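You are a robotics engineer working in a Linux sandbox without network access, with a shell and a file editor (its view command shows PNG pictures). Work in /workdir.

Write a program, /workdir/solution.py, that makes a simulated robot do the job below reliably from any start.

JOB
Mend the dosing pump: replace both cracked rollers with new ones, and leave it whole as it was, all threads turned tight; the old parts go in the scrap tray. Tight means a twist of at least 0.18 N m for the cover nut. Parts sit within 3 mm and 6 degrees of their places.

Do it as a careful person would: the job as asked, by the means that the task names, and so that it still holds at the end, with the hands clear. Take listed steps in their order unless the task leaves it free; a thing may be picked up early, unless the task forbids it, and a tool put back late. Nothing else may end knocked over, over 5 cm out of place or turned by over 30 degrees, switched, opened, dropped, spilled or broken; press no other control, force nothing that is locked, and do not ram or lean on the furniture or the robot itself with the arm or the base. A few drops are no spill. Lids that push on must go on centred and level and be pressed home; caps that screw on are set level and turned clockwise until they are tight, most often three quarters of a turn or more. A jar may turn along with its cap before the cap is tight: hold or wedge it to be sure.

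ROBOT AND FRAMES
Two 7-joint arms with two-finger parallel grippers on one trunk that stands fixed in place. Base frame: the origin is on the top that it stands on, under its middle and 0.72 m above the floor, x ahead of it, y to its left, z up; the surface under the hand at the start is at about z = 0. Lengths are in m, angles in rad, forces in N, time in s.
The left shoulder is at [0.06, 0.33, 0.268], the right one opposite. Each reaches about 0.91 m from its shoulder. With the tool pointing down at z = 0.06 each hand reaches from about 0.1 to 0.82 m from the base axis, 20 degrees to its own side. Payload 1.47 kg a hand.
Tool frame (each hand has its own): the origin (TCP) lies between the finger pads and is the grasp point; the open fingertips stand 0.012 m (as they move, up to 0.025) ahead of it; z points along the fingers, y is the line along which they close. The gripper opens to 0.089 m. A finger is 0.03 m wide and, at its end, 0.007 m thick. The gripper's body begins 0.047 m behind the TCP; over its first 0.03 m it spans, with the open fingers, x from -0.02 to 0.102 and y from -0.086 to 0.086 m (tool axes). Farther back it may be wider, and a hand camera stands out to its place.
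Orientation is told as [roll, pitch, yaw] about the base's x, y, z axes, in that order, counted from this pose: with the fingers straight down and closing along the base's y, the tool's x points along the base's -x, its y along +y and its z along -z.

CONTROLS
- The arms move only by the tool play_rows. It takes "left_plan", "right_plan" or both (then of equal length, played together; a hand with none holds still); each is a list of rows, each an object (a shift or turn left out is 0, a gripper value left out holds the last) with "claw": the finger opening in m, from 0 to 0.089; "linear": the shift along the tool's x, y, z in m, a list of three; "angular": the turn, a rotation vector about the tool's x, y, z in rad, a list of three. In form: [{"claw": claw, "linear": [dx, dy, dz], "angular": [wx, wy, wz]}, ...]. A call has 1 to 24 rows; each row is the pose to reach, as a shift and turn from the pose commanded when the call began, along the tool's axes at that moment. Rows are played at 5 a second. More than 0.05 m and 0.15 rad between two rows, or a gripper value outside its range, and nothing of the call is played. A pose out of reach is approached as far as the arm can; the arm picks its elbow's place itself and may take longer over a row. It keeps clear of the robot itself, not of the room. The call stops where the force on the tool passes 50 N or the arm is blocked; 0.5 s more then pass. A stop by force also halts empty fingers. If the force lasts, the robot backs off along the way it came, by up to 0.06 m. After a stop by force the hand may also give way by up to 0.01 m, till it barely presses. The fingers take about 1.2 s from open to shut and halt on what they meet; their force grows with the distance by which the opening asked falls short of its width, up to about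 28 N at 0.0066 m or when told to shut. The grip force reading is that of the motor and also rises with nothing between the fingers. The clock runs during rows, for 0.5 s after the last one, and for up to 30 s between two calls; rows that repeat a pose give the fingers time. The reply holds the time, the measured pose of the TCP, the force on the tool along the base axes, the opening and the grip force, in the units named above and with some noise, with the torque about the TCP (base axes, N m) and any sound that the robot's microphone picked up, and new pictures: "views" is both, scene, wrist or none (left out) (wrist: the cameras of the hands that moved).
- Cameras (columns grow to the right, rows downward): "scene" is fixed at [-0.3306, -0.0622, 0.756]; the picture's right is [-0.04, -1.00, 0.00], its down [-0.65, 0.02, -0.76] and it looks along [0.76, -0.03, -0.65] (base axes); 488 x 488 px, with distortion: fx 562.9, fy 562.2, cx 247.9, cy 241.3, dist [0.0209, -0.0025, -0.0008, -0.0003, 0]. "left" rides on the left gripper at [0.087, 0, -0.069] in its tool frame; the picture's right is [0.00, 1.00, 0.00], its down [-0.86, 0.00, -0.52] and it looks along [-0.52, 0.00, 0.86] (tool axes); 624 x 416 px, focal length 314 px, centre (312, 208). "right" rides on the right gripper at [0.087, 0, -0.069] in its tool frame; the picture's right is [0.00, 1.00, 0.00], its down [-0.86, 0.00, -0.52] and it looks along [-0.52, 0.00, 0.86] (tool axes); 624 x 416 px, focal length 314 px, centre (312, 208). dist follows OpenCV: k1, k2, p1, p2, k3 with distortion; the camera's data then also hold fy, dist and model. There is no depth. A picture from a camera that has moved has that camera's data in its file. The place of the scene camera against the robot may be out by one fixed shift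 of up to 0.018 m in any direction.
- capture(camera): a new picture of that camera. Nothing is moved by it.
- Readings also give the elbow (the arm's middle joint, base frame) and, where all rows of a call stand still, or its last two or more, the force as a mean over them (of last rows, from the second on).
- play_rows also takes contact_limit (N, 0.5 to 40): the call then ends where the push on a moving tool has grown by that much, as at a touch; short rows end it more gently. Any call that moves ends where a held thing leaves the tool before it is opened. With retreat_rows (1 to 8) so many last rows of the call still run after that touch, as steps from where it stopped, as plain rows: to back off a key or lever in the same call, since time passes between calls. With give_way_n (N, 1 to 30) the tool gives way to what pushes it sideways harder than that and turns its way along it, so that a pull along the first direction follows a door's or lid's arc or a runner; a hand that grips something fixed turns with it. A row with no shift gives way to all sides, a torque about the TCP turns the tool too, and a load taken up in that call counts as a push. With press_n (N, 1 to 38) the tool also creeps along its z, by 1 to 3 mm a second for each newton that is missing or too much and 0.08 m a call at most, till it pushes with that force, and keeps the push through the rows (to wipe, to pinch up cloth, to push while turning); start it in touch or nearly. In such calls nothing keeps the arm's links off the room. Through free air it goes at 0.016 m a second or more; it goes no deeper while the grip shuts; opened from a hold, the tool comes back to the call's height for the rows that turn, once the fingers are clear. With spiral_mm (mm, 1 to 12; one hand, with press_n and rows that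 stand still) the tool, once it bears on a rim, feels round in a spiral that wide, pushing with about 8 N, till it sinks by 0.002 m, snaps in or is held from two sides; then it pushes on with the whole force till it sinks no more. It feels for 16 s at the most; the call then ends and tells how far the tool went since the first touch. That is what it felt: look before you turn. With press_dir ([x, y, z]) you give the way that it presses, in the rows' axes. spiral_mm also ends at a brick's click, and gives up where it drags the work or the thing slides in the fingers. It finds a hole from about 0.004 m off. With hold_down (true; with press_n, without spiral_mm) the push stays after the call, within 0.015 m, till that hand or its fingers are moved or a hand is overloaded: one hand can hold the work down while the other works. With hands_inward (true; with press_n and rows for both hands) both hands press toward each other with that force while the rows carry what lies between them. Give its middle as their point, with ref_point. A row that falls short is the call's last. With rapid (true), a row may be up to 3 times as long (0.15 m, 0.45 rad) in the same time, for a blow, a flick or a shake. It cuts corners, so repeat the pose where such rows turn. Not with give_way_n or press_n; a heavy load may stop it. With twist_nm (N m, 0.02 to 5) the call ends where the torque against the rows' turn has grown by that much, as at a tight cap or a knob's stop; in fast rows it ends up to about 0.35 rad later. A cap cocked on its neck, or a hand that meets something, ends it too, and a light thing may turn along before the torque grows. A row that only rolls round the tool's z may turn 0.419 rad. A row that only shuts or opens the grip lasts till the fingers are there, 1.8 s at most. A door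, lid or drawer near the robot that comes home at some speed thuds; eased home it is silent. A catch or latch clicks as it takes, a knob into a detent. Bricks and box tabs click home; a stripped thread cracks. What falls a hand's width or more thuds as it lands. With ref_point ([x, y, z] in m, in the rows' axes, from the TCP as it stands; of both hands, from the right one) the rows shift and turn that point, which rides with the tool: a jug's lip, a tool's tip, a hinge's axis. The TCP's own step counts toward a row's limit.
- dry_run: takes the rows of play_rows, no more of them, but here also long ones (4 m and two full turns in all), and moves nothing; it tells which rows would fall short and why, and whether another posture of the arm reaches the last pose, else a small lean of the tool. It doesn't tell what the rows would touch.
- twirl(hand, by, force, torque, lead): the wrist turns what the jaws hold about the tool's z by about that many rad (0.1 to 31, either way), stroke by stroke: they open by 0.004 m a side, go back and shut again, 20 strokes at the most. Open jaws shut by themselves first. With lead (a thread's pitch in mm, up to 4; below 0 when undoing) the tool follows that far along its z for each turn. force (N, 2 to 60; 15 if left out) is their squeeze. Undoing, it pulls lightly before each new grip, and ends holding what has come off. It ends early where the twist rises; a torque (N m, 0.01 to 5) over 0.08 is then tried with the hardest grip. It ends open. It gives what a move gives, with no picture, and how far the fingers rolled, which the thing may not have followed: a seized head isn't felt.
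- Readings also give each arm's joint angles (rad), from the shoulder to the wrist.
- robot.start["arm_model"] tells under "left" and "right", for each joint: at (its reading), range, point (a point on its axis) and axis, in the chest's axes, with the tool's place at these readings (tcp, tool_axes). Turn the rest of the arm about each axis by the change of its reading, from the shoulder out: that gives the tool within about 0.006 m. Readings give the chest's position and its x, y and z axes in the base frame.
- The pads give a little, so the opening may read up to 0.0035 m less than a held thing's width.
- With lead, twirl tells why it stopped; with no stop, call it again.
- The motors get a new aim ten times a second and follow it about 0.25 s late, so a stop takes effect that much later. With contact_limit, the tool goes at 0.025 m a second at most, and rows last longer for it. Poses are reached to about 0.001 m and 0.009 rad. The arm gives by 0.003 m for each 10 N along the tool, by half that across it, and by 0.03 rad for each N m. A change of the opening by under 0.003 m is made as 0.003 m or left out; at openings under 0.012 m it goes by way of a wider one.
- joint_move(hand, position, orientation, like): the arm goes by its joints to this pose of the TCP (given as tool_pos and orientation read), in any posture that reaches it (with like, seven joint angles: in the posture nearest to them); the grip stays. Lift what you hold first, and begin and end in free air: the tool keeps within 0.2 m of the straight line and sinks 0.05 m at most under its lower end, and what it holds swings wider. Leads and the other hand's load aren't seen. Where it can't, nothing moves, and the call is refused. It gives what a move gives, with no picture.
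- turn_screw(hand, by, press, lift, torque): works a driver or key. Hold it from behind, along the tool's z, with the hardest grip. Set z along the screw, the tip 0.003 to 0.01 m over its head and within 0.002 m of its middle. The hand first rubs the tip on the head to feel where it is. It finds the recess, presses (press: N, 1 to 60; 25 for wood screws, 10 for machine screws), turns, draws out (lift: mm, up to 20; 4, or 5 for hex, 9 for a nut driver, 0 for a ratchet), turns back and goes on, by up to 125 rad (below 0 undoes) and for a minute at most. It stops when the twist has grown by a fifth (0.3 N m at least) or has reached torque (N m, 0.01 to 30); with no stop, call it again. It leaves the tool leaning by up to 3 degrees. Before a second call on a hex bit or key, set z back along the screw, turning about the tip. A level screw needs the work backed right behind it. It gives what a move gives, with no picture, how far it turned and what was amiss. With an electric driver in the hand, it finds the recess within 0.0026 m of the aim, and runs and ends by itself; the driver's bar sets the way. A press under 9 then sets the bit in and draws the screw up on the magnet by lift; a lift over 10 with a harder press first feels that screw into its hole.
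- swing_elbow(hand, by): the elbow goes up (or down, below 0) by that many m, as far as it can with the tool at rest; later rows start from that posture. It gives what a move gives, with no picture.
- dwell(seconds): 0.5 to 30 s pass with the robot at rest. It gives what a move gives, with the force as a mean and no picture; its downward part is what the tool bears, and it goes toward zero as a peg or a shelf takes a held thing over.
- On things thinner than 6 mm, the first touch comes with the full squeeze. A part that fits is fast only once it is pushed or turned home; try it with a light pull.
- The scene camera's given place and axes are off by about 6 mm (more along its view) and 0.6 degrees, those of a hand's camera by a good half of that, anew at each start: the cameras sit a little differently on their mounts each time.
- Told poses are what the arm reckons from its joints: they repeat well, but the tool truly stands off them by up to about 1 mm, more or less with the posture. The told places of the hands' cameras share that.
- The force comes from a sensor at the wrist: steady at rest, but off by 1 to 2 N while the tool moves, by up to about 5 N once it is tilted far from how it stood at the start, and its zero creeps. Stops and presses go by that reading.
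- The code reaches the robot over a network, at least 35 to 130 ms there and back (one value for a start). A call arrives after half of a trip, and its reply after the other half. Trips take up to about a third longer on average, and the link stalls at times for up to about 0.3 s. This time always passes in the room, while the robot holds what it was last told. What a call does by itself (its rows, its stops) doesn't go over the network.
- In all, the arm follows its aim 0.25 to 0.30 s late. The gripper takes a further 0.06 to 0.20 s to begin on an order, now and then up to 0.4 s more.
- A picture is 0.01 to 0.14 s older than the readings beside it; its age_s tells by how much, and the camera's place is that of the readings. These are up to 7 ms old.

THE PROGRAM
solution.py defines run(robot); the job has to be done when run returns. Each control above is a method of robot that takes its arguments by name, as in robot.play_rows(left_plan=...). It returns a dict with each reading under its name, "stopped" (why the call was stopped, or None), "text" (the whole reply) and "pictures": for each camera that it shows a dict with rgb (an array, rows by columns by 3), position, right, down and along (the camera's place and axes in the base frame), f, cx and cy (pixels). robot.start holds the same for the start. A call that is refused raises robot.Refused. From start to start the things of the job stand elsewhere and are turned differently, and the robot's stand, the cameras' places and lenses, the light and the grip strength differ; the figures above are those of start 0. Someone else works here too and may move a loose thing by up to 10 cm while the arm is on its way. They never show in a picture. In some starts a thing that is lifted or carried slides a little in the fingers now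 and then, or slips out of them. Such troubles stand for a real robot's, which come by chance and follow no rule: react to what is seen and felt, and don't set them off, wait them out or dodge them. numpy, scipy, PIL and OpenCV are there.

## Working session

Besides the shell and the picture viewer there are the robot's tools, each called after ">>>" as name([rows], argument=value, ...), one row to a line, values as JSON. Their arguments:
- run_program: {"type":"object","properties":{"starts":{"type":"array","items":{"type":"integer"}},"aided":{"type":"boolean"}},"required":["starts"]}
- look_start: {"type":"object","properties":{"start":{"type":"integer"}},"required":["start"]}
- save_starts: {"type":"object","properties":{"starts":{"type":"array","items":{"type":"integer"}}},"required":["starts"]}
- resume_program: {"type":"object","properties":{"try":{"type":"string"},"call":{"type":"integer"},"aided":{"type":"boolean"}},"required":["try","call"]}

Start 0 reads:
t: 0.0
left_tool_pos: [0.3165, -0.047, 0.408]
left_orientation: [-0.002, 0.005, -0.003]
left_contact_force: [0.0, 0.0, 0.0]
left_ft_torque: [0.0, 0.0, 0.0]
left_grip_width: 0.0888
left_grasp_force: 0.0
left_joint angles: [0.78, -0.038, 0.183, 1.566, 0.012, 1.614, -2.18]
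left_elbow: [0.0822, 0.295, 0.5629]
right_tool_pos: [0.3992, -0.4976, 0.3719]
right_orientation: [0.0, 0.0, 0.0]
right_contact_force: [0.0, 0.0, 0.0]
right_ft_torque: [0.0, 0.0, 0.0]
right_grip_width: 0.0888
right_grasp_force: 0.1
right_joint angles: [-1.103, -0.386, 0.506, 1.955, 0.183, 1.529, 2.505]
right_elbow: [0.0519, -0.2581, 0.5571]
chest position: [0.0, -0.0001, 0.2681]
chest axes: [[1.0, -0.0002, 0.0], [0.0002, 1.0, 0.0], [0.0, 0.0, 1.0]]
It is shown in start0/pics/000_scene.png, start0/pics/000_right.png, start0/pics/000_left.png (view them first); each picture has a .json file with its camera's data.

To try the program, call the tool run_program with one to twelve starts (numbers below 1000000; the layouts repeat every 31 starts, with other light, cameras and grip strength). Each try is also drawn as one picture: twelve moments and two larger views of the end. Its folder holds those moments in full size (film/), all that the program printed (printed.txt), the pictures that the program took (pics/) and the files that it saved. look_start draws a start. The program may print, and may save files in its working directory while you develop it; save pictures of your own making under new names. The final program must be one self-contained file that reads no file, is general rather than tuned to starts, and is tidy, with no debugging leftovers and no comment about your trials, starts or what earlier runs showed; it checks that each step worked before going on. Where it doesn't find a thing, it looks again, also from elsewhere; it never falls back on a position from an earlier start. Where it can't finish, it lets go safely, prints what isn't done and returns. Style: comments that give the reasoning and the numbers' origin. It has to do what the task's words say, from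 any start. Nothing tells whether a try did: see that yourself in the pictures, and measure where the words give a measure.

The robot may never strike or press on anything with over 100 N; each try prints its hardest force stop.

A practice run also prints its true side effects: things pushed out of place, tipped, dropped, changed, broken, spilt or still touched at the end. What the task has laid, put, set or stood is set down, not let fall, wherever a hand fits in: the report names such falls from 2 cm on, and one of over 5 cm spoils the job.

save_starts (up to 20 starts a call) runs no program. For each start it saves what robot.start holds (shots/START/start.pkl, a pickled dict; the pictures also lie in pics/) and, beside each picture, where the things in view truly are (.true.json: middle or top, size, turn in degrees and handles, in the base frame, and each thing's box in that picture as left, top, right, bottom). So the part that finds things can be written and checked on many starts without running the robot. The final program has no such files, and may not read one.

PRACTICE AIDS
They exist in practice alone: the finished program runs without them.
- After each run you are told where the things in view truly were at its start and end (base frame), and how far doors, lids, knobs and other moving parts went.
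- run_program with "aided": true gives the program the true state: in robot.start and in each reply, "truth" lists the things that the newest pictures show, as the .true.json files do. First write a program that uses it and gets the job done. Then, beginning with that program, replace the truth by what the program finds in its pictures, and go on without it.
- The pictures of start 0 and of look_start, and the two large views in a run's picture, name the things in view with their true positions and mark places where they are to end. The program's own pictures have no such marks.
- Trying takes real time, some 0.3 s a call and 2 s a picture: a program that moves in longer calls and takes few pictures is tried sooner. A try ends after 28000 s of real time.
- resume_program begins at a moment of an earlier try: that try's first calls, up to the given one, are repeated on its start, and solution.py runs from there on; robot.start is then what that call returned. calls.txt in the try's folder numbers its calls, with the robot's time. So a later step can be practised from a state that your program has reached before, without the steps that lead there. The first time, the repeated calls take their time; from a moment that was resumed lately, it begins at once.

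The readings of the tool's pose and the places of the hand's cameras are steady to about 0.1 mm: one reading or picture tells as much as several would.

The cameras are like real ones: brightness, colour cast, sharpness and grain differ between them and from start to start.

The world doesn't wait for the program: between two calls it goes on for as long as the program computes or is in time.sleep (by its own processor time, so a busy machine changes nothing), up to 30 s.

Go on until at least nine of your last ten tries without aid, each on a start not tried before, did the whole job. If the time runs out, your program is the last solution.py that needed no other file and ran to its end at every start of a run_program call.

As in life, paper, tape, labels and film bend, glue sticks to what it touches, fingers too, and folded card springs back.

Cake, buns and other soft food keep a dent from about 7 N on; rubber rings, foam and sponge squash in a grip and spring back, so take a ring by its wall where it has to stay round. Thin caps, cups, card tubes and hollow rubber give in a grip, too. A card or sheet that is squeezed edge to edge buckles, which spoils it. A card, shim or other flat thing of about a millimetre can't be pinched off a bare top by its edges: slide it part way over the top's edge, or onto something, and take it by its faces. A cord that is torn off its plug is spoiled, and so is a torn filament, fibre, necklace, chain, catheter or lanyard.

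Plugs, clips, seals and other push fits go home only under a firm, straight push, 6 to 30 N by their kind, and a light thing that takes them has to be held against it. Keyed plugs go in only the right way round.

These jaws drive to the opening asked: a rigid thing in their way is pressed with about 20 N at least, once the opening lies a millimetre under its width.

```bash
cd /workdir && ls -laR . | head -50 && for f in start0/pics/*.json; do echo $f; cat $f; echo; done
```

```text
.:
total 16
drwxr-xr-x  4 agent agent 4096 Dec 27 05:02 .
drwxr-xr-x 22 root  root  4096 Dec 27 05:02 ..
drwxr-xr-x  2 agent agent 4096 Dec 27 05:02 pics
drwxr-xr-x  3 agent agent 4096 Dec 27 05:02 start0

./pics:
total 8
drwxr-xr-x 2 agent agent 4096 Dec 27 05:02 .
drwxr-xr-x 4 agent agent 4096 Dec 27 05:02 ..

./start0:
total 12
drwxr-xr-x 3 agent agent 4096 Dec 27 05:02 .
drwxr-xr-x 4 agent agent 4096 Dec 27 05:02 ..
drwxr-xr-x 2 agent agent 4096 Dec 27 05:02 pics

./start0/pics:
total 1088
drwxr-xr-x 2 agent agent   4096 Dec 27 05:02 .
drwxr-xr-x 3 agent agent   4096 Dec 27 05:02 ..
-rw-r--r-- 1 agent agent    198 Jan  1  1970 000_left.json
-rw-r--r-- 1 agent agent 353085 Jan  1  1970 000_left.png
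-rw-r--r-- 1 agent agent    197 Jan  1  1970 000_right.json
-rw-r--r-- 1 agent agent 414360 Jan  1  1970 000_right.png
-rw-r--r-- 1 agent agent    279 Jan  1  1970 000_scene.json
-rw-r--r-- 1 agent agent 317449 Jan  1  1970 000_scene.png
start0/pics/000_left.json
{"position": [0.2301, -0.0473, 0.4775], "right": [0.0055, 1.0, -0.0023], "down": [0.8581, -0.0035, 0.5135], "along": [0.5134, -0.0048, -0.8581], "f": 313.8, "cx": 312.0, "cy": 208.0, "age_s": 0.024}
start0/pics/000_right.json
{"position": [0.3122, -0.497, 0.4418], "right": [0.0018, 1.0, -0.0002], "down": [0.8558, -0.0014, 0.5173], "along": [0.5173, -0.0011, -0.8558], "f": 313.8, "cx": 312.0, "cy": 208.0, "age_s": 0.042}
start0/pics/000_scene.json
{"position": [-0.3306, -0.0622, 0.756], "right": [-0.0372, -0.9993, 0.0], "down": [-0.652, 0.0243, -0.7578], "along": [0.7573, -0.0282, -0.6525], "f": 562.9, "cx": 247.9, "cy": 241.3, "fy": 562.2, "dist": [0.0209, -0.0025, -0.0008, -0.0003, 0], "model": "radial", "age_s": 0.018}
```

View /workdir/start0/pics/000_scene.png

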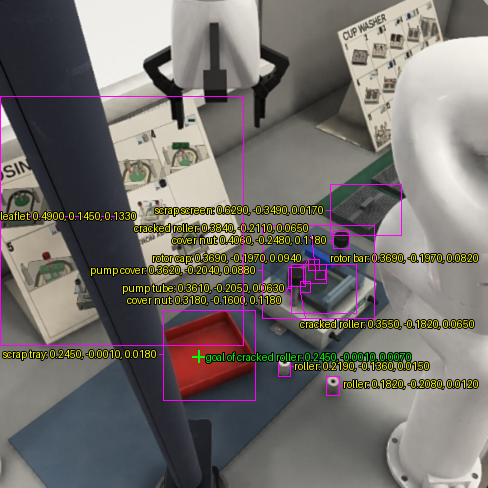

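View /workdir/start0/pics/000_right.png

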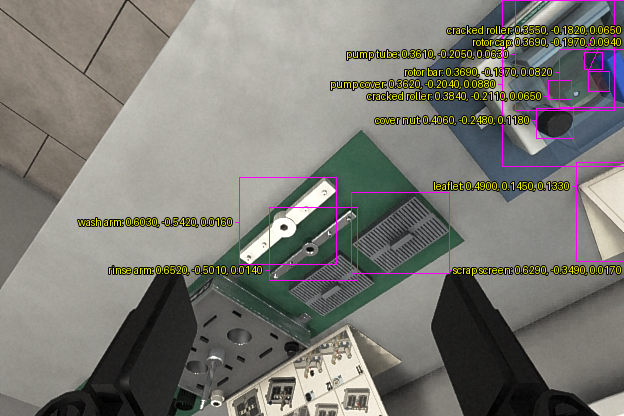

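View /workdir/start0/pics/000_left.png

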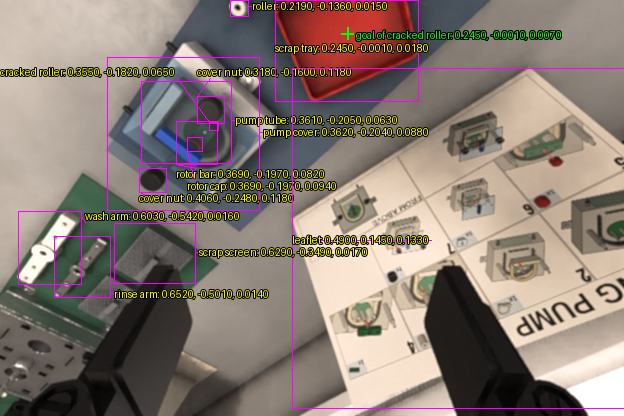

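>>> save_starts(starts=[0,1,2,3,4,5,6,7,8,9,10,11,12,13,14,15,16,17,18,19])

```text
shots/0: start.pkl, pics/000_scene.true.json, pics/000_right.true.json, pics/000_left.true.json
shots/1: start.pkl, pics/000_scene.true.json, pics/000_right.true.json, pics/000_left.true.json
shots/2: start.pkl, pics/000_scene.true.json, pics/000_right.true.json, pics/000_left.true.json
shots/3: start.pkl, pics/000_scene.true.json, pics/000_right.true.json, pics/000_left.true.json
shots/4: start.pkl, pics/000_scene.true.json, pics/000_right.true.json, pics/000_left.true.json
shots/5: start.pkl, pics/000_scene.true.json, pics/000_right.true.json, pics/000_left.true.json
shots/6: start.pkl, pics/000_scene.true.json, pics/000_right.true.json, pics/000_left.true.json
shots/7: start.pkl, pics/000_scene.true.json, pics/000_right.true.json, pics/000_left.true.json
shots/8: start.pkl, pics/000_scene.true.json, pics/000_right.true.json, pics/000_left.true.json
shots/9: start.pkl, pics/000_scene.true.json, pics/000_right.true.json, pics/000_left.true.json
shots/10: start.pkl, pics/000_scene.true.json, pics/000_right.true.json, pics/000_left.true.json
shots/11: start.pkl, pics/000_scene.true.json, pics/000_right.true.json, pics/000_left.true.json
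shots/12: start.pkl, pics/000_scene.true.json, pics/000_right.true.json, pics/000_left.true.json
shots/13: start.pkl, pics/000_scene.true.json, pics/000_right.true.json, pics/000_left.true.json
shots/14: start.pkl, pics/000_scene.true.json, pics/000_right.true.json, pics/000_left.true.json
shots/15: start.pkl, pics/000_scene.true.json, pics/000_right.true.json, pics/000_left.true.json
start 16: the simulator could not run this start; take another
shots/17: start.pkl, pics/000_scene.true.json, pics/000_right.true.json, pics/000_left.true.json
shots/18: start.pkl, pics/000_scene.true.json, pics/000_right.true.json, pics/000_left.true.json
shots/19: start.pkl, pics/000_scene.true.json, pics/000_right.true.json, pics/000_left.true.json
```

```bash
cd /workdir && nproc && free -g && python3 -c "import cv2, scipy, numpy, sys; print(cv2.__version__, scipy.__version__, numpy.__version__, sys.version)"; pip list 2>/dev/null
```

```text
2
               total        used        free      shared  buff/cache   available
Mem:               3           0           3           0           0           3
Swap:              0           0           0
4.12.0 1.16.1 2.3.5 3.13.15 (main, Aug  5 2026, 12:25:43) [GCC 15.3.0]
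```

```bash
cd /workdir && ls shots/0 shots/0/pics && cat shots/0/pics/000_scene.true.json && echo && cat shots/0/pics/000_left.true.json && python3 -c "
import pickle
s=pickle.load(open('shots/0/start.pkl','rb'))
for k,v in s.items():
    if k=='pictures':
        for c,p in v.items():
            print(c,{a:(b if a!='rgb' else b.shape) for a,b in p.items()})
    else: print(k,v)
"
```

```text
shots/0:
pics
start.pkl

shots/0/pics:
000_left.json
000_left.png
000_left.true.json
000_right.json
000_right.png
000_right.true.json
000_scene.json
000_scene.png
000_scene.true.json
{"time_s": 0.0, "things": [{"name": "pump tube", "centre": [0.361, -0.205, 0.063], "size": [0.08, 0.103, 0.024], "yaw": -45.0, "tilt": 0, "foot_top_z": [0.051, 0.075], "box": [291, 264, 356, 313]}, {"name": "roller", "centre": [0.182, -0.208, 0.012], "size": [0.018, 0.018, 0.024], "yaw": -163.0, "tilt": 0, "foot_top_z": [0.0, 0.024], "box": [326, 376, 339, 395]}, {"name": "roller", "centre": [0.219, -0.136, 0.015], "size": [0.018, 0.018, 0.024], "yaw": -68.0, "tilt": 0, "foot_top_z": [0.003, 0.027], "box": [278, 357, 290, 376]}, {"name": "rotor bar", "centre": [0.369, -0.197, 0.082], "size": [0.06, 0.02, 0.01], "yaw": -45.0, "tilt": 0, "foot_top_z": [0.077, 0.087], "box": [303, 264, 326, 283]}, {"name": "pump cover", "centre": [0.362, -0.204, 0.088], "size": [0.148, 0.126, 0.074], "yaw": -45.0, "tilt": 0, "foot_top_z": [0.051, 0.125], "box": [262, 225, 374, 318]}, {"name": "rotor cap", "centre": [0.369, -0.197, 0.094], "size": [0.018, 0.018, 0.013], "yaw": -45.0, "tilt": 0, "foot_top_z": [0.088, 0.101], "box": [308, 259, 319, 270]}, {"name": "cover nut", "centre": [0.318, -0.16, 0.118], "size": [0.026, 0.026, 0.018], "yaw": -45.0, "tilt": 0, "foot_top_z": [0.109, 0.127], "box": [288, 267, 305, 286]},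 {"name": "cover nut", "centre": [0.406, -0.248, 0.118], "size": [0.026, 0.026, 0.018], "yaw": -45.0, "tilt": 0, "foot_top_z": [0.109, 0.127], "box": [333, 231, 349, 248]}, {"name": "cracked roller", "centre": [0.355, -0.182, 0.065], "size": [0.018, 0.018, 0.024], "yaw": -45.0, "tilt": 0, "foot_top_z": [0.053, 0.077], "box": [300, 281, 310, 292]}, {"name": "cracked roller", "centre": [0.384, -0.211, 0.065], "size": [0.018, 0.018, 0.024], "yaw": -45.0, "tilt": 0, "foot_top_z": [0.053, 0.077], "box": [315, 270, 325, 279]}, {"name": "scrap", "top": [0.245, -0.001, 0.007], "size": [0.114, 0.144], "yaw": 23.0}, {"name": "scrap tray", "centre": [0.245, -0.001, 0.018], "size": [0.12, 0.15, 0.03], "yaw": 23.0, "tilt": 0, "foot_top_z": [0.003, 0.033], "box": [163, 310, 255, 400]}, {"name": "leaflet", "centre": [0.49, 0.145, 0.133], "size": [0.42, 0.193, 0.265], "yaw": -53.0, "tilt": 0, "foot_top_z": [0.0, 0.265], "box": [0, 96, 243, 345]}, {"name": "wash arm", "centre": [0.603, -0.542, 0.016], "size": [0.208, 0.038, 0.026], "yaw": -45.0, "tilt": 0, "foot_top_z": [0.003, 0.029]}, {"name": "rinse arm", "centre": [0.652, -0.501, 0.014], "size": [0.2, 0.028, 0.022], "yaw": -45.0, "tilt": 0, "foot_top_z": [0.003, 0.025]}, {"name": "scrap screen", "centre": [0.629, -0.349, 0.017], "size": [0.096, 0.13, 0.027], "yaw": 46.0, "tilt": 0, "foot_top_z": [0.003, 0.03], "box": [330, 184, 401, 235]}]}
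{"time_s": 0.0, "things": [{"name": "pump tube", "centre": [0.361, -0.205, 0.063], "size": [0.08, 0.103, 0.024], "yaw": -45.0, "tilt": 0, "foot_top_z": [0.051, 0.075], "box": [141, 81, 231, 163]}, {"name": "roller", "centre": [0.182, -0.208, 0.012], "size": [0.018, 0.018, 0.024], "yaw": -163.0, "tilt": 0, "foot_top_z": [0.0, 0.024]}, {"name": "roller", "centre": [0.219, -0.136, 0.015], "size": [0.018, 0.018, 0.024], "yaw": -68.0, "tilt": 0, "foot_top_z": [0.003, 0.027], "box": [230, 0, 248, 16]}, {"name": "rotor bar", "centre": [0.369, -0.197, 0.082], "size": [0.06, 0.02, 0.01], "yaw": -45.0, "tilt": 0, "foot_top_z": [0.077, 0.087], "box": [176, 121, 217, 164]}, {"name": "pump cover", "centre": [0.362, -0.204, 0.088], "size": [0.148, 0.126, 0.074], "yaw": -45.0, "tilt": 0, "foot_top_z": [0.051, 0.125], "box": [107, 57, 259, 210]}, {"name": "rotor cap", "centre": [0.369, -0.197, 0.094], "size": [0.018, 0.018, 0.013], "yaw": -45.0, "tilt": 0, "foot_top_z": [0.088, 0.101], "box": [187, 137, 202, 151]}, {"name": "cover nut", "centre": [0.318, -0.16, 0.118], "size": [0.026, 0.026, 0.018], "yaw": -45.0, "tilt": 0, "foot_top_z": [0.109, 0.127], "box": [197, 96, 224, 123]}, {"name": "cover nut", "centre": [0.406, -0.248, 0.118], "size": [0.026, 0.026, 0.018], "yaw": -45.0, "tilt": 0, "foot_top_z": [0.109, 0.127], "box": [139, 168, 166, 192]}, {"name": "cracked roller", "centre": [0.355, -0.182, 0.065], "size": [0.018, 0.018, 0.024], "yaw": -45.0, "tilt": 0, "foot_top_z": [0.053, 0.077], "box": [209, 122, 218, 130]}, {"name": "cracked roller", "centre": [0.384, -0.211, 0.065], "size": [0.018, 0.018, 0.024], "yaw": -45.0, "tilt": 0, "foot_top_z": [0.053, 0.077]}, {"name": "scrap", "top": [0.245, -0.001, 0.007], "size": [0.114, 0.144], "yaw": 23.0}, {"name": "scrap tray", "centre":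 [0.245, -0.001, 0.018], "size": [0.12, 0.15, 0.03], "yaw": 23.0, "tilt": 0, "foot_top_z": [0.003, 0.033], "box": [275, 0, 418, 101]}, {"name": "leaflet", "centre": [0.49, 0.145, 0.133], "size": [0.42, 0.193, 0.265], "yaw": -53.0, "tilt": 0, "foot_top_z": [0.0, 0.265], "box": [292, 68, 624, 408]}, {"name": "wash arm", "centre": [0.603, -0.542, 0.016], "size": [0.208, 0.038, 0.026], "yaw": -45.0, "tilt": 0, "foot_top_z": [0.003, 0.029], "box": [18, 211, 81, 284]}, {"name": "rinse arm", "centre": [0.652, -0.501, 0.014], "size": [0.2, 0.028, 0.022], "yaw": -45.0, "tilt": 0, "foot_top_z": [0.003, 0.025], "box": [54, 236, 110, 297]}, {"name": "scrap screen", "centre": [0.629, -0.349, 0.017], "size": [0.096, 0.13, 0.027], "yaw": 46.0, "tilt": 0, "foot_top_z": [0.003, 0.03], "box": [114, 223, 195, 283]}]}stopped None
text t: 0.0
left_tool_pos: [0.3165, -0.047, 0.408]
left_orientation: [-0.002, 0.005, -0.003]
left_contact_force: [0.0, 0.0, 0.0]
left_ft_torque: [0.0, 0.0, 0.0]
left_grip_width: 0.0888
left_grasp_force: 0.0
left_joint angles: [0.78, -0.038, 0.183, 1.566, 0.012, 1.614, -2.18]
left_elbow: [0.0822, 0.295, 0.5629]
right_tool_pos: [0.3992, -0.4976, 0.3719]
right_orientation: [0.0, 0.0, 0.0]
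right_contact_force: [0.0, 0.0, 0.0]
right_ft_torque: [0.0, 0.0, 0.0]
right_grip_width: 0.0888
right_grasp_force: 0.1
right_joint angles: [-1.103, -0.386, 0.506, 1.955, 0.183, 1.529, 2.505]
right_elbow: [0.0519, -0.2581, 0.5571]
chest position: [0.0, -0.0001, 0.2681]
chest axes: [[1.0, -0.0002, 0.0], [0.0002, 1.0, 0.0], [0.0, 0.0, 1.0]]
t 0.0
left_tool_pos [0.3165, -0.047, 0.408]
left_orientation [-0.002, 0.005, -0.003]
left_contact_force [0.0, 0.0, 0.0]
left_ft_torque [0.0, 0.0, 0.0]
left_grip_width 0.0888
left_grasp_force 0.0
left_joint angles [0.78, -0.038, 0.183, 1.566, 0.012, 1.614, -2.18]
left_elbow [0.0822, 0.295, 0.5629]
right_tool_pos [0.3992, -0.4976, 0.3719]
right_orientation [0.0, 0.0, 0.0]
right_contact_force [0.0, 0.0, 0.0]
right_ft_torque [0.0, 0.0, 0.0]
right_grip_width 0.0888
right_grasp_force 0.1
right_joint angles [-1.103, -0.386, 0.506, 1.955, 0.183, 1.529, 2.505]
right_elbow [0.0519, -0.2581, 0.5571]
chest position [0.0, -0.0001, 0.2681]
chest axes [[1.0, -0.0002, 0.0], [0.0002, 1.0, 0.0], [0.0, 0.0, 1.0]]
scene {'position': array([-0.3306, -0.0622,  0.756 ]), 'right': array([-0.0372, -0.9993,  0.    ]), 'down': array([-0.652 ,  0.0243, -0.7578]), 'along': array([ 0.7573, -0.0282, -0.6525]), 'f': 562.9, 'cx': 247.9, 'cy': 241.3, 'fy': 562.2, 'dist': array([ 0.0209, -0.0025, -0.0008, -0.0003,  0.    ]), 'model': 'radial', 'age_s': 0.018, 'rgb': (488, 488, 3)}
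right {'position': array([ 0.3122, -0.497 ,  0.4418]), 'right': array([ 1.8e-03,  1.0e+00, -2.0e-04]), 'down': array([ 0.8558, -0.0014,  0.5173]), 'along': array([ 0.5173, -0.0011, -0.8558]), 'f': 313.8, 'cx': 312.0, 'cy': 208.0, 'age_s': 0.042, 'rgb': (416, 624, 3)}
left {'position': array([ 0.2301, -0.0473,  0.4775]), 'right': array([ 0.0055,  1.    , -0.0023]), 'down': array([ 0.8581, -0.0035,  0.5135]), 'along': array([ 0.5134, -0.0048, -0.8581]), 'f': 313.8, 'cx': 312.0, 'cy': 208.0, 'age_s': 0.024, 'rgb': (416, 624, 3)}
arm_model {'left': {'at': [0.78086, -0.03857, 0.18378, 1.56573, 0.01239, 1.6146, -2.17974], 'range': [[-3.05433, 3.05433], [-2.02458, 2.05949], [-3.05433, 3.05433], [-0.05236, 3.15905], [-3.05433, 3.05433], [-1.65806, 3.10669], [-3.05433, 3.05433]], 'point': [[0.06, 0.33, 0.0], [0.06, 0.33, 0.0], [0.052, 0.3379, 0.2928], [0.0819, 0.2948, 0.2948], [0.2744, 0.016, 0.3869], [0.2744, 0.016, 0.3869], [0.3172, -0.0467, 0.2899]], 'axis': [[0.0, 0.0, -1.0], [0.7039, 0.7103, 0.0], [0.0274, -0.0271, -0.9993], [0.8218, 0.5698, 0.007], [-0.569, 0.8212, -0.0429], [0.8221, 0.5694, -0.0053], [0.0049, 0.0023, 1.0]], 'slides': [False, False, False, False, False, False, False], 'tcp': [0.3165, -0.0471, 0.1401], 'tool_axes': [[-1.0, 0.0033, 0.0049], [0.0033, 1.0, -0.0023], [-0.0049, -0.0023, -1.0]]}, 'right': {'at': [-1.10287, -0.38485, 0.50545, 1.95407, 0.18256, 1.52943, 2.5049], 'range': [[-3.05433, 3.05433], [-2.02458, 2.05949], [-3.05433, 3.05433], [-0.05236, 3.15905], [-3.05433, 3.05433], [-1.65806, 3.10669], [-3.05433, 3.05433]], 'point': [[0.06, -0.33, 0.0], [0.06, -0.33, 0.0], [0.0104, -0.2318, 0.2716], [0.0523, -0.2583, 0.2888], [0.3384, -0.4523, 0.3507], [0.3384, -0.4523, 0.3507], [0.3994, -0.4975, 0.2536]], 'axis': [[0.0, 0.0, 1.0], [0.8925, 0.451, 0.0], [-0.1693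, 0.3351, 0.9268], [0.5785, 0.7952, -0.1818], [0.8034, -0.594, -0.0418], [0.5945, 0.8041, -0.0004], [-0.0006, -0.0001, -1.0]], 'slides': [False, False, False, False, False, False, False], 'tcp': [0.3993, -0.4975, 0.1038], 'tool_axes': [[-1.0, 0.0, 0.0006], [0.0, 1.0, -0.0001], [-0.0006, -0.0001, -1.0]]}}
```

```bash
cd /workdir && cat > mont.py <<'EOF'
import sys, cv2, numpy as np
def mont(files, out, cols=3, scale=1.0, labels=None):
    ims=[cv2.imread(f) if isinstance(f,str) else f for f in files]
    h=max(i.shape[0] for i in ims); w=max(i.shape[1] for i in ims)
    rows=(len(ims)+cols-1)//cols
    M=np.zeros((rows*h,cols*w,3),np.uint8)
    for k,i in enumerate(ims):
        i=i.copy()
        lab = labels[k] if labels else (files[k][-30:] if isinstance(files[k],str) else str(k))
        cv2.putText(i,lab,(3,14),cv2.FONT_HERSHEY_SIMPLEX,0.45,(0,255,255),1)
        M[(k//cols)*h:(k//cols)*h+i.shape[0],(k%cols)*w:(k%cols)*w+i.shape[1]]=i
    if scale!=1: M=cv2.resize(M,None,fx=scale,fy=scale,interpolation=cv2.INTER_AREA if scale<1 else cv2.INTER_CUBIC)
    cv2.imwrite(out,M)
if __name__=='__main__':
    mont(sys.argv[4:],sys.argv[1],int(sys.argv[2]),float(sys.argv[3]))
EOF
mkdir -p v; python3 mont.py v/a.png 4 1 shots/{0,1,2,3,4,5,6,7,8,9,10,11}/pics/000_scene.png
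```

```text
(no output)
```

View /workdir/v/a.png

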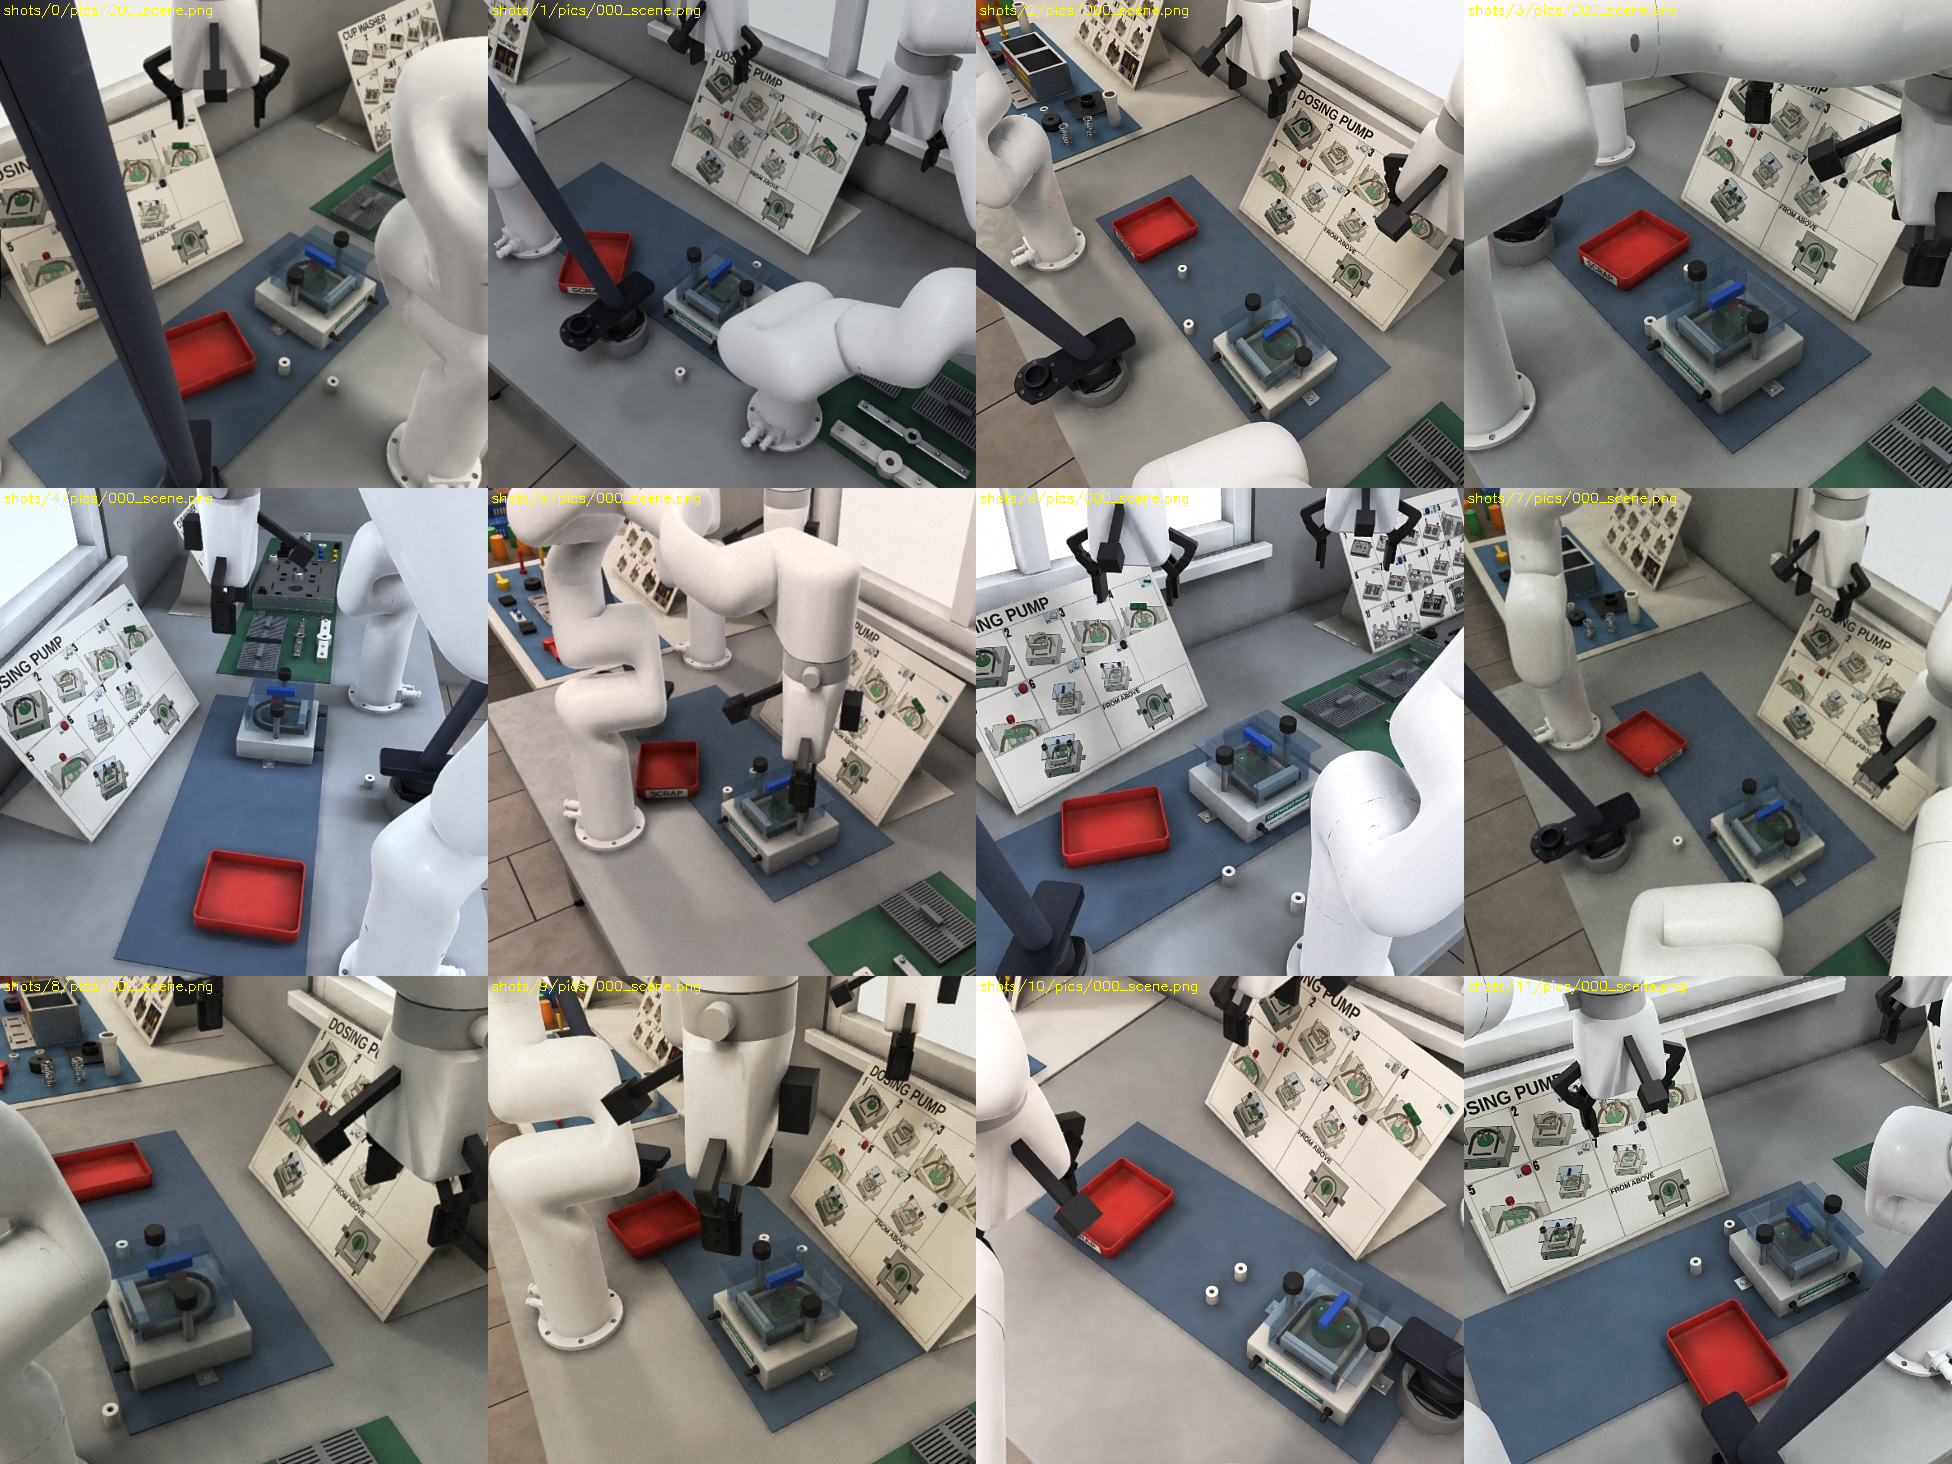

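>>> save_starts(starts=[20,21,22,23,24,25,26,27,28,29,30,47,31,32,33,34,35,36,37,38])

```text
shots/20: start.pkl, pics/000_scene.true.json, pics/000_right.true.json, pics/000_left.true.json
shots/21: start.pkl, pics/000_scene.true.json, pics/000_right.true.json, pics/000_left.true.json
shots/22: start.pkl, pics/000_scene.true.json, pics/000_right.true.json, pics/000_left.true.json
shots/23: start.pkl, pics/000_scene.true.json, pics/000_right.true.json, pics/000_left.true.json
shots/24: start.pkl, pics/000_scene.true.json, pics/000_right.true.json, pics/000_left.true.json
shots/25: start.pkl, pics/000_scene.true.json, pics/000_right.true.json, pics/000_left.true.json
shots/26: start.pkl, pics/000_scene.true.json, pics/000_right.true.json, pics/000_left.true.json
shots/27: start.pkl, pics/000_scene.true.json, pics/000_right.true.json, pics/000_left.true.json
shots/28: start.pkl, pics/000_scene.true.json, pics/000_right.true.json, pics/000_left.true.json
shots/29: start.pkl, pics/000_scene.true.json, pics/000_right.true.json, pics/000_left.true.json
shots/30: start.pkl, pics/000_scene.true.json, pics/000_right.true.json, pics/000_left.true.json
shots/47: start.pkl, pics/000_scene.true.json, pics/000_right.true.json, pics/000_left.true.json
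shots/31: start.pkl, pics/000_scene.true.json, pics/000_right.true.json, pics/000_left.true.json
shots/32: start.pkl, pics/000_scene.true.json, pics/000_right.true.json, pics/000_left.true.json
shots/33: start.pkl, pics/000_scene.true.json, pics/000_right.true.json, pics/000_left.true.json
start 34: the simulator could not run this start; take another
shots/35: start.pkl, pics/000_scene.true.json, pics/000_right.true.json, pics/000_left.true.json
shots/36: start.pkl, pics/000_scene.true.json, pics/000_right.true.json, pics/000_left.true.json
start 37: the simulator could not run this start; take another
shots/38: start.pkl, pics/000_scene.true.json, pics/000_right.true.json, pics/000_left.true.json
```

```bash
cd /workdir && cat > tab.py <<'EOF'
import json,glob,pickle,os,numpy as np
def truth(s):
    T=[]
    for c in ['scene','left','right']:
        for t in json.load(open(f'shots/{s}/pics/000_{c}.true.json'))['things']:
            key=(t['name'],tuple(t.get('centre',t.get('top'))))
            if key not in [k for k,_ in T]: T.append((key,t))
    return [t for _,t in T]
if __name__=='__main__':
  for s in sorted(int(x) for x in os.listdir('shots')):
    T=truth(s); st=pickle.load(open(f'shots/{s}/start.pkl','rb'))
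    g=lambda n:[t for t in T if t['name']==n]
    f=lambda t:'(%.3f %.3f %.3f y%d)'%(*t['centre'],t['yaw'])
    print(s,'cap',*map(f,g('rotor cap')),'cov',[t['yaw'] for t in g('pump cover')],'bar',[t['yaw'] for t in g('rotor bar')],'rol',*map(f,g('roller')),'tray',*map(f,g('scrap tray')),'leaf',*map(f,g('leaflet')))
    print('     L',st['left_tool_pos'],st['left_orientation'],'R',st['right_tool_pos'],st['right_orientation'], 'ncr',len(g('cracked roller')))
EOF
python3 tab.py
```

```text
0 cap (0.369 -0.197 0.094 y-45) cov [-45.0] bar [-45.0] rol (0.182 -0.208 0.012 y-163) (0.219 -0.136 0.015 y-68) tray (0.245 -0.001 0.018 y23) leaf (0.490 0.145 0.133 y-53)
     L [0.3165, -0.047, 0.408] [-0.002, 0.005, -0.003] R [0.3992, -0.4976, 0.3719] [0.0, 0.0, 0.0] ncr 2
1 cap (0.172 -0.100 0.094 y-90) cov [-90.0] bar [-90.0] rol (0.003 -0.145 0.012 y-178) (0.285 -0.092 0.015 y172) tray leaf (0.502 0.056 0.133 y-94)
     L [0.3181, 0.0359, 0.4102] [0.0, 0.0, -0.002] R [0.351, -0.301, 0.3843] [0.004, 0.0, 0.0] ncr 2
2 cap (0.272 -0.150 0.094 y-90) cov [-90.0] bar [-90.0] rol (0.179 -0.009 0.015 y63) (0.240 0.106 0.015 y-109) tray (0.255 0.240 0.018 y-90) leaf (0.553 -0.011 0.133 y-87)
     L [0.3841, 0.0758, 0.3826] [0.0, 0.0, 0.0] R [0.383, -0.2596, 0.3541] [0.0, 0.0, 0.0] ncr 1
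3 cap (0.369 -0.197 0.094 y-45) cov [-45.0] bar [-45.0] rol (0.290 -0.052 0.015 y-97) (0.250 -0.173 0.015 y-2) tray (0.192 -0.004 0.018 y-35) leaf (0.461 0.093 0.133 y-43)
     L [0.3882, -0.0485, 0.3279] [0.0, 0.0, -0.002] R [0.5499, -0.3304, 0.3278] [0.0, -0.002, -0.002] ncr 2
4 cap (0.272 -0.150 0.094 y-90) cov [-90.0] bar [-90.0] rol (0.080 -0.035 0.012 y158) tray (0.255 0.240 0.018 y-90) leaf (0.588 -0.045 0.133 y-101)
     L [0.3184, 0.0367, 0.3753] [0.0, 0.0, 0.0] R [0.4178, -0.4474, 0.3946] [0.0, 0.0, 0.0] ncr 1
5 cap (0.369 -0.267 0.094 y-45) cov [-45.0] bar [-45.0] rol (0.287 -0.137 0.015 y-172) (0.251 -0.206 0.015 y178) tray (0.116 -0.163 0.018 y16) leaf (0.464 0.000 0.133 y-47)
     L [0.3166, -0.0517, 0.3773] [0.002, 0.0, 0.0] R [0.4301, -0.4919, 0.3244] [0.0, 0.002, 0.0] ncr 2
6 cap (0.369 -0.197 0.094 y-45) cov [-45.0] bar [-45.0] rol (0.151 -0.277 0.012 y-162) (0.184 -0.182 0.012 y174) tray (0.256 -0.001 0.018 y21) leaf (0.499 0.115 0.133 y-36)
     L [0.3904, -0.0313, 0.3315] [0.0, 0.0, 0.0] R [0.5499, -0.3307, 0.3316] [0.0, -0.002, -0.001] ncr 2
7 cap (0.272 -0.150 0.094 y-90) cov [-90.0] bar [-90.0] rol (0.120 -0.066 0.012 y179) tray leaf (0.577 -0.049 0.133 y-82)
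     L [0.4625, 0.0137, 0.3837] [0.0, 0.0, 0.0] R [0.3238, -0.3307, 0.3598] [0.0, 0.0, 0.0] ncr 1
8 cap (0.272 -0.150 0.094 y-90) cov [-90.0] bar [-90.0] rol (0.153 -0.254 0.012 y38) (0.237 0.023 0.015 y-152) tray (0.255 0.240 0.018 y-90) leaf (0.607 -0.031 0.133 y-88)
     L [0.3855, 0.0682, 0.3431] [0.0, 0.0, 0.0] R [0.4289, -0.3645, 0.309] [0.0, 0.0, 0.0] ncr 1
9 cap (0.369 -0.267 0.094 y-45) cov [-45.0] bar [-45.0] rol (0.290 -0.094 0.015 y-43) (0.360 -0.106 0.015 y179) tray leaf (0.511 -0.031 0.133 y-51)
     L [0.462, -0.0171, 0.3366] [0.002, -0.002, -0.003] R [0.3475, -0.4457, 0.3575] [0.0, 0.0, 0.0] ncr 2
10 cap (0.150 0.028 0.094 y180) cov [180.0] bar [180.0] rol (0.320 0.072 0.015 y-143) (0.313 0.015 0.015 y-7) tray (0.540 0.045 0.018 y180) leaf (0.367 -0.268 0.134 y163)
     L [0.3803, 0.2639, 0.3463] [0.0, 0.0, 0.0] R [0.3793, -0.0978, 0.373] [0.0, -0.002, 0.0] ncr 2
11 cap (0.272 -0.250 0.094 y-90) cov [-90.0] bar [-90.0] rol (0.333 -0.108 0.015 y141) (0.377 -0.197 0.015 y-63) tray (0.161 -0.064 0.018 y90) leaf (0.544 -0.031 0.133 y-87)
     L [0.389, -0.0437, 0.3098] [0.0, 0.0, 0.0] R [0.3763, -0.5188, 0.3062] [0.0, 0.0, 0.0] ncr 2
12 cap (0.222 -0.200 0.094 y-90) cov [-90.0] bar [-90.0] rol (0.358 -0.171 0.015 y77) (0.101 -0.142 0.012 y112) tray (0.146 0.055 0.018 y86) leaf (0.536 -0.010 0.133 y-90)
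     L [0.3857, -0.0694, 0.3291] [0.0, 0.0, 0.0] R [0.3542, -0.4367, 0.4026] [0.0, 0.0, 0.0] ncr 2
13 cap cov [-90.0] bar [-90.0] rol (0.366 -0.216 0.015 y-20) (0.226 0.122 0.015 y-76) tray leaf (0.581 0.041 0.133 y-84) (0.559 -0.870 0.133 y-90)
     L [0.4988, 0.085, 0.3968] [-0.002, -0.002, 0.0] R [0.2832, -0.6628, 0.3209] [0.0, 0.0, 0.0] ncr 1
14 cap (0.222 -0.200 0.094 y-90) cov [-90.0] bar [-90.0] rol (0.169 -0.309 0.015 y-89) (0.153 -0.013 0.015 y-16) tray (0.176 0.137 0.018 y-14) leaf (0.527 -0.065 0.133 y-81)
     L [0.3859, -0.0642, 0.3447] [0.0, 0.0, 0.0] R [0.3658, -0.5261, 0.3154] [0.0, 0.0, 0.0] ncr 2
15 cap (0.222 -0.200 0.094 y-90) cov [-90.0] bar [-90.0] rol (0.168 -0.025 0.015 y166) (0.044 -0.169 0.012 y-150) tray leaf (0.549 -0.106 0.133 y-95)
     L [0.4627, -0.0069, 0.3725] [0.0, 0.0, 0.0] R [0.3667, -0.5255, 0.3227] [0.0, -0.002, 0.0] ncr 1
17 cap (0.272 -0.150 0.094 y-90) cov [-90.0] bar [-90.0] rol (0.352 -0.272 0.015 y-70) (0.370 -0.125 0.015 y80) tray (0.255 0.240 0.018 y-90) leaf (0.589 -0.038 0.133 y-81)
     L [0.3192, 0.0266, 0.3842] [0.0, 0.002, 0.0] R [0.3515, -0.3, 0.3766] [0.004, -0.004, 0.004] ncr 2
18 cap (0.272 -0.150 0.094 y-90) cov [-90.0] bar [-90.0] rol (0.312 -0.269 0.015 y-169) (0.167 -0.261 0.015 y47) tray leaf (0.559 0.033 0.133 y-82)
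     L [0.461, 0.0312, 0.3912] [0.001, 0.002, -0.002] R [0.415, -0.4937, 0.4007] [-0.002, 0.0, 0.0] ncr 0
19 cap (0.272 -0.150 0.094 y-90) cov [-90.0] bar [-90.0] rol (0.120 -0.227 0.012 y-90) (0.377 -0.114 0.015 y139) tray (0.255 0.240 0.018 y-90) leaf (0.575 -0.048 0.133 y-74)
     L [0.3899, 0.0362, 0.3049] [0.0, 0.0, 0.002] R [0.413, -0.4051, 0.337] [0.0, 0.0, 0.0] ncr 2
20 cap (0.222 -0.150 0.094 y-90) cov [-90.0] bar [-90.0] rol (0.312 -0.090 0.015 y164) (0.131 -0.028 0.015 y-176) tray leaf (0.532 -0.060 0.133 y-100) (0.509 -0.870 0.133 y-90)
     L [0.319, -0.0333, 0.4106] [-0.002, 0.0, 0.002] R [0.2157, -0.699, 0.3572] [0.0, 0.0, 0.0] ncr 1
21 cap (0.172 -0.150 0.094 y-90) cov [-90.0] bar [-90.0] rol (0.190 0.070 0.015 y-36) tray (0.142 0.184 0.018 y72) leaf (0.495 -0.020 0.133 y-100)
     L [0.389, -0.0444, 0.3001] [0.0, 0.0, 0.0] R [0.5498, -0.3305, 0.3004] [0.0, -0.002, -0.002] ncr 1
22 cap (0.272 -0.250 0.094 y-90) cov [-90.0] bar [-90.0] rol (0.252 -0.060 0.015 y170) (0.346 -0.094 0.015 y133) tray (0.144 0.070 0.017 y-91) leaf (0.558 -0.125 0.133 y-100)
     L [0.3187, -0.0316, 0.3783] [0.0, 0.0, 0.0] R [0.3679, -0.3972, 0.4079] [0.0, 0.002, 0.002] ncr 2
23 cap (0.369 -0.267 0.094 y-45) cov [-45.0] bar [-45.0] rol (0.260 -0.365 0.012 y103) (0.220 -0.208 0.015 y-17) tray (0.297 -0.102 0.018 y29) leaf (0.509 0.000 0.133 y-45)
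     L [0.4619, -0.0261, 0.3034] [0.0, 0.0, -0.002] R [0.4453, -0.4657, 0.3938] [0.0, 0.0, 0.0] ncr 2
24 cap (0.272 -0.150 0.094 y-90) cov [-90.0] bar [-90.0] rol (0.146 0.014 0.012 y-93) (0.092 -0.183 0.012 y39) tray leaf (0.590 0.048 0.133 y-91)
     L [0.4615, 0.0291, 0.3773] [0.0, 0.0, 0.0] R [0.4315, -0.4543, 0.3081] [0.0, 0.0, 0.0] ncr 1
25 cap (0.272 -0.150 0.094 y-90) cov [-90.0] bar [-90.0] rol (0.192 0.077 0.015 y105) (0.111 0.112 0.012 y18) tray (0.255 0.240 0.018 y-90) leaf (0.579 0.007 0.133 y-79)
     L [0.3173, 0.0427, 0.3887] [0.0, 0.002, 0.0] R [0.3922, -0.2456, 0.3037] [0.0, 0.0, -0.002] ncr 2
26 cap (0.272 -0.150 0.094 y-90) cov [-90.0] bar [-90.0] rol (0.156 0.103 0.013 y169) (0.226 -0.003 0.015 y-15) tray (0.255 0.240 0.018 y-90) leaf (0.592 -0.051 0.133 y-101)
     L [0.3867, 0.0621, 0.3247] [0.0, -0.002, 0.0] R [0.363, -0.2871, 0.35] [0.0, -0.002, 0.0] ncr 2
27 cap (0.272 -0.150 0.094 y-90) cov [-90.0] bar [-90.0] rol (0.182 0.070 0.015 y119) (0.115 0.125 0.012 y123) tray (0.255 0.240 0.018 y-90) leaf (0.550 0.055 0.133 y-90)
     L [0.3804, 0.0916, 0.3916] [0.0, 0.0, -0.002] R [0.3833, -0.2583, 0.3503] [0.0, 0.0, 0.002] ncr 2
28 cap (0.272 -0.150 0.094 y-90) cov [-90.0] bar [-90.0] rol (0.204 -0.023 0.015 y-42) (0.246 0.004 0.015 y-95) tray (0.255 0.240 0.018 y-90) leaf (0.603 0.010 0.133 y-83)
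     L [0.317, 0.0445, 0.3683] [0.0, 0.0, 0.002] R [0.361, -0.2892, 0.3423] [0.002, 0.0, 0.0] ncr 1
29 cap cov [-90.0] bar [-90.0] rol (0.057 -0.056 0.012 y-180) (0.011 0.109 0.012 y-95) tray leaf (0.490 0.017 0.133 y-97)
     L [0.387, -0.0613, 0.3147] [0.0, 0.0, 0.0] R [0.4373, -0.4725, 0.3249] [0.0, 0.0, 0.002] ncr 2
30 cap (0.222 -0.200 0.094 y-90) cov [-90.0] bar [-90.0] rol (0.330 -0.123 0.015 y-36) (0.205 0.024 0.015 y162) tray leaf (0.559 -0.079 0.133 y-91)
     L [0.3841, -0.0767, 0.3819] [0.0, 0.0, 0.0] R [0.3488, -0.3723, 0.4031] [-0.007, -0.002, 0.003] ncr 1
31 cap (0.369 -0.197 0.094 y-45) cov [-45.0] bar [-45.0] rol (0.182 -0.208 0.012 y-163) (0.219 -0.136 0.015 y-68) tray (0.245 -0.001 0.018 y23) leaf (0.490 0.145 0.133 y-53)
     L [0.3916, -0.0016, 0.3908] [0.0, 0.0, 0.0] R [0.3726, -0.4807, 0.4006] [0.002, 0.0, -0.002] ncr 2
32 cap (0.172 -0.100 0.094 y-90) cov [-90.0] bar [-90.0] rol (0.003 -0.145 0.012 y-178) (0.285 -0.092 0.015 y172) tray leaf (0.502 0.056 0.133 y-94)
     L [0.5419, 0.0296, 0.308] [0.0, 0.0, 0.0] R [0.3334, -0.3207, 0.35] [0.0, 0.0, 0.0] ncr 0
33 cap (0.272 -0.150 0.094 y-90) cov [-90.0] bar [-90.0] rol (0.179 -0.009 0.015 y63) (0.240 0.106 0.015 y-109) tray (0.255 0.240 0.018 y-90) leaf (0.553 -0.011 0.133 y-87)
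     L [0.3182, 0.038, 0.3907] [0.0, 0.0, 0.0] R [0.3841, -0.2578, 0.3404] [0.0, 0.0, 0.0] ncr 1
35 cap (0.272 -0.150 0.094 y-90) cov [-90.0] bar [-90.0] rol (0.268 -0.286 0.014 y-110) (0.080 -0.035 0.012 y158) tray leaf (0.588 -0.045 0.133 y-101)
     L [0.4625, 0.0138, 0.3614] [0.002, 0.0, 0.0] R [0.3626, -0.2877, 0.3959] [0.0, -0.002, 0.0] ncr 2
36 cap (0.369 -0.267 0.094 y-45) cov [-45.0] bar [-45.0] rol (0.287 -0.137 0.015 y-172) (0.251 -0.206 0.015 y178) tray leaf (0.464 0.000 0.133 y-47)
     L [0.3177, -0.0437, 0.4102] [0.0, 0.0, 0.0] R [0.3869, -0.5111, 0.3223] [0.0, 0.0, -0.002] ncr 2
38 cap (0.272 -0.150 0.094 y-90) cov [-90.0] bar [-90.0] rol (0.140 -0.252 0.012 y-29) (0.120 -0.066 0.012 y179) tray (0.182 0.193 0.018 y14) leaf (0.577 -0.049 0.133 y-82)
     L [0.3185, 0.0325, 0.4014] [0.0, 0.0, 0.0] R [0.304, -0.2475, 0.4082] [0.0, 0.0, 0.0] ncr 2
47 cap (0.369 -0.267 0.094 y-45) cov [-45.0] bar [-45.0] rol (0.227 -0.293 0.012 y173) (0.293 -0.161 0.015 y130) tray leaf (0.421 0.038 0.133 y-44)
     L [0.4909, -0.0042, 0.3359] [0.0, -0.002, 0.002] R [0.4337, -0.3298, 0.3355] [0.0, 0.0, 0.002] ncr 2
```

```bash
cd /workdir && python3 mont.py v/a.png 4 1 shots/{12,13,14,15,17,18,19,20,21,22,23,24}/pics/000_scene.png; python3 mont.py v/b.png 4 1 shots/{25,26,27,28,29,30,47,31,32,33,35,36}/pics/000_scene.png
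```

```text
(no output)
```

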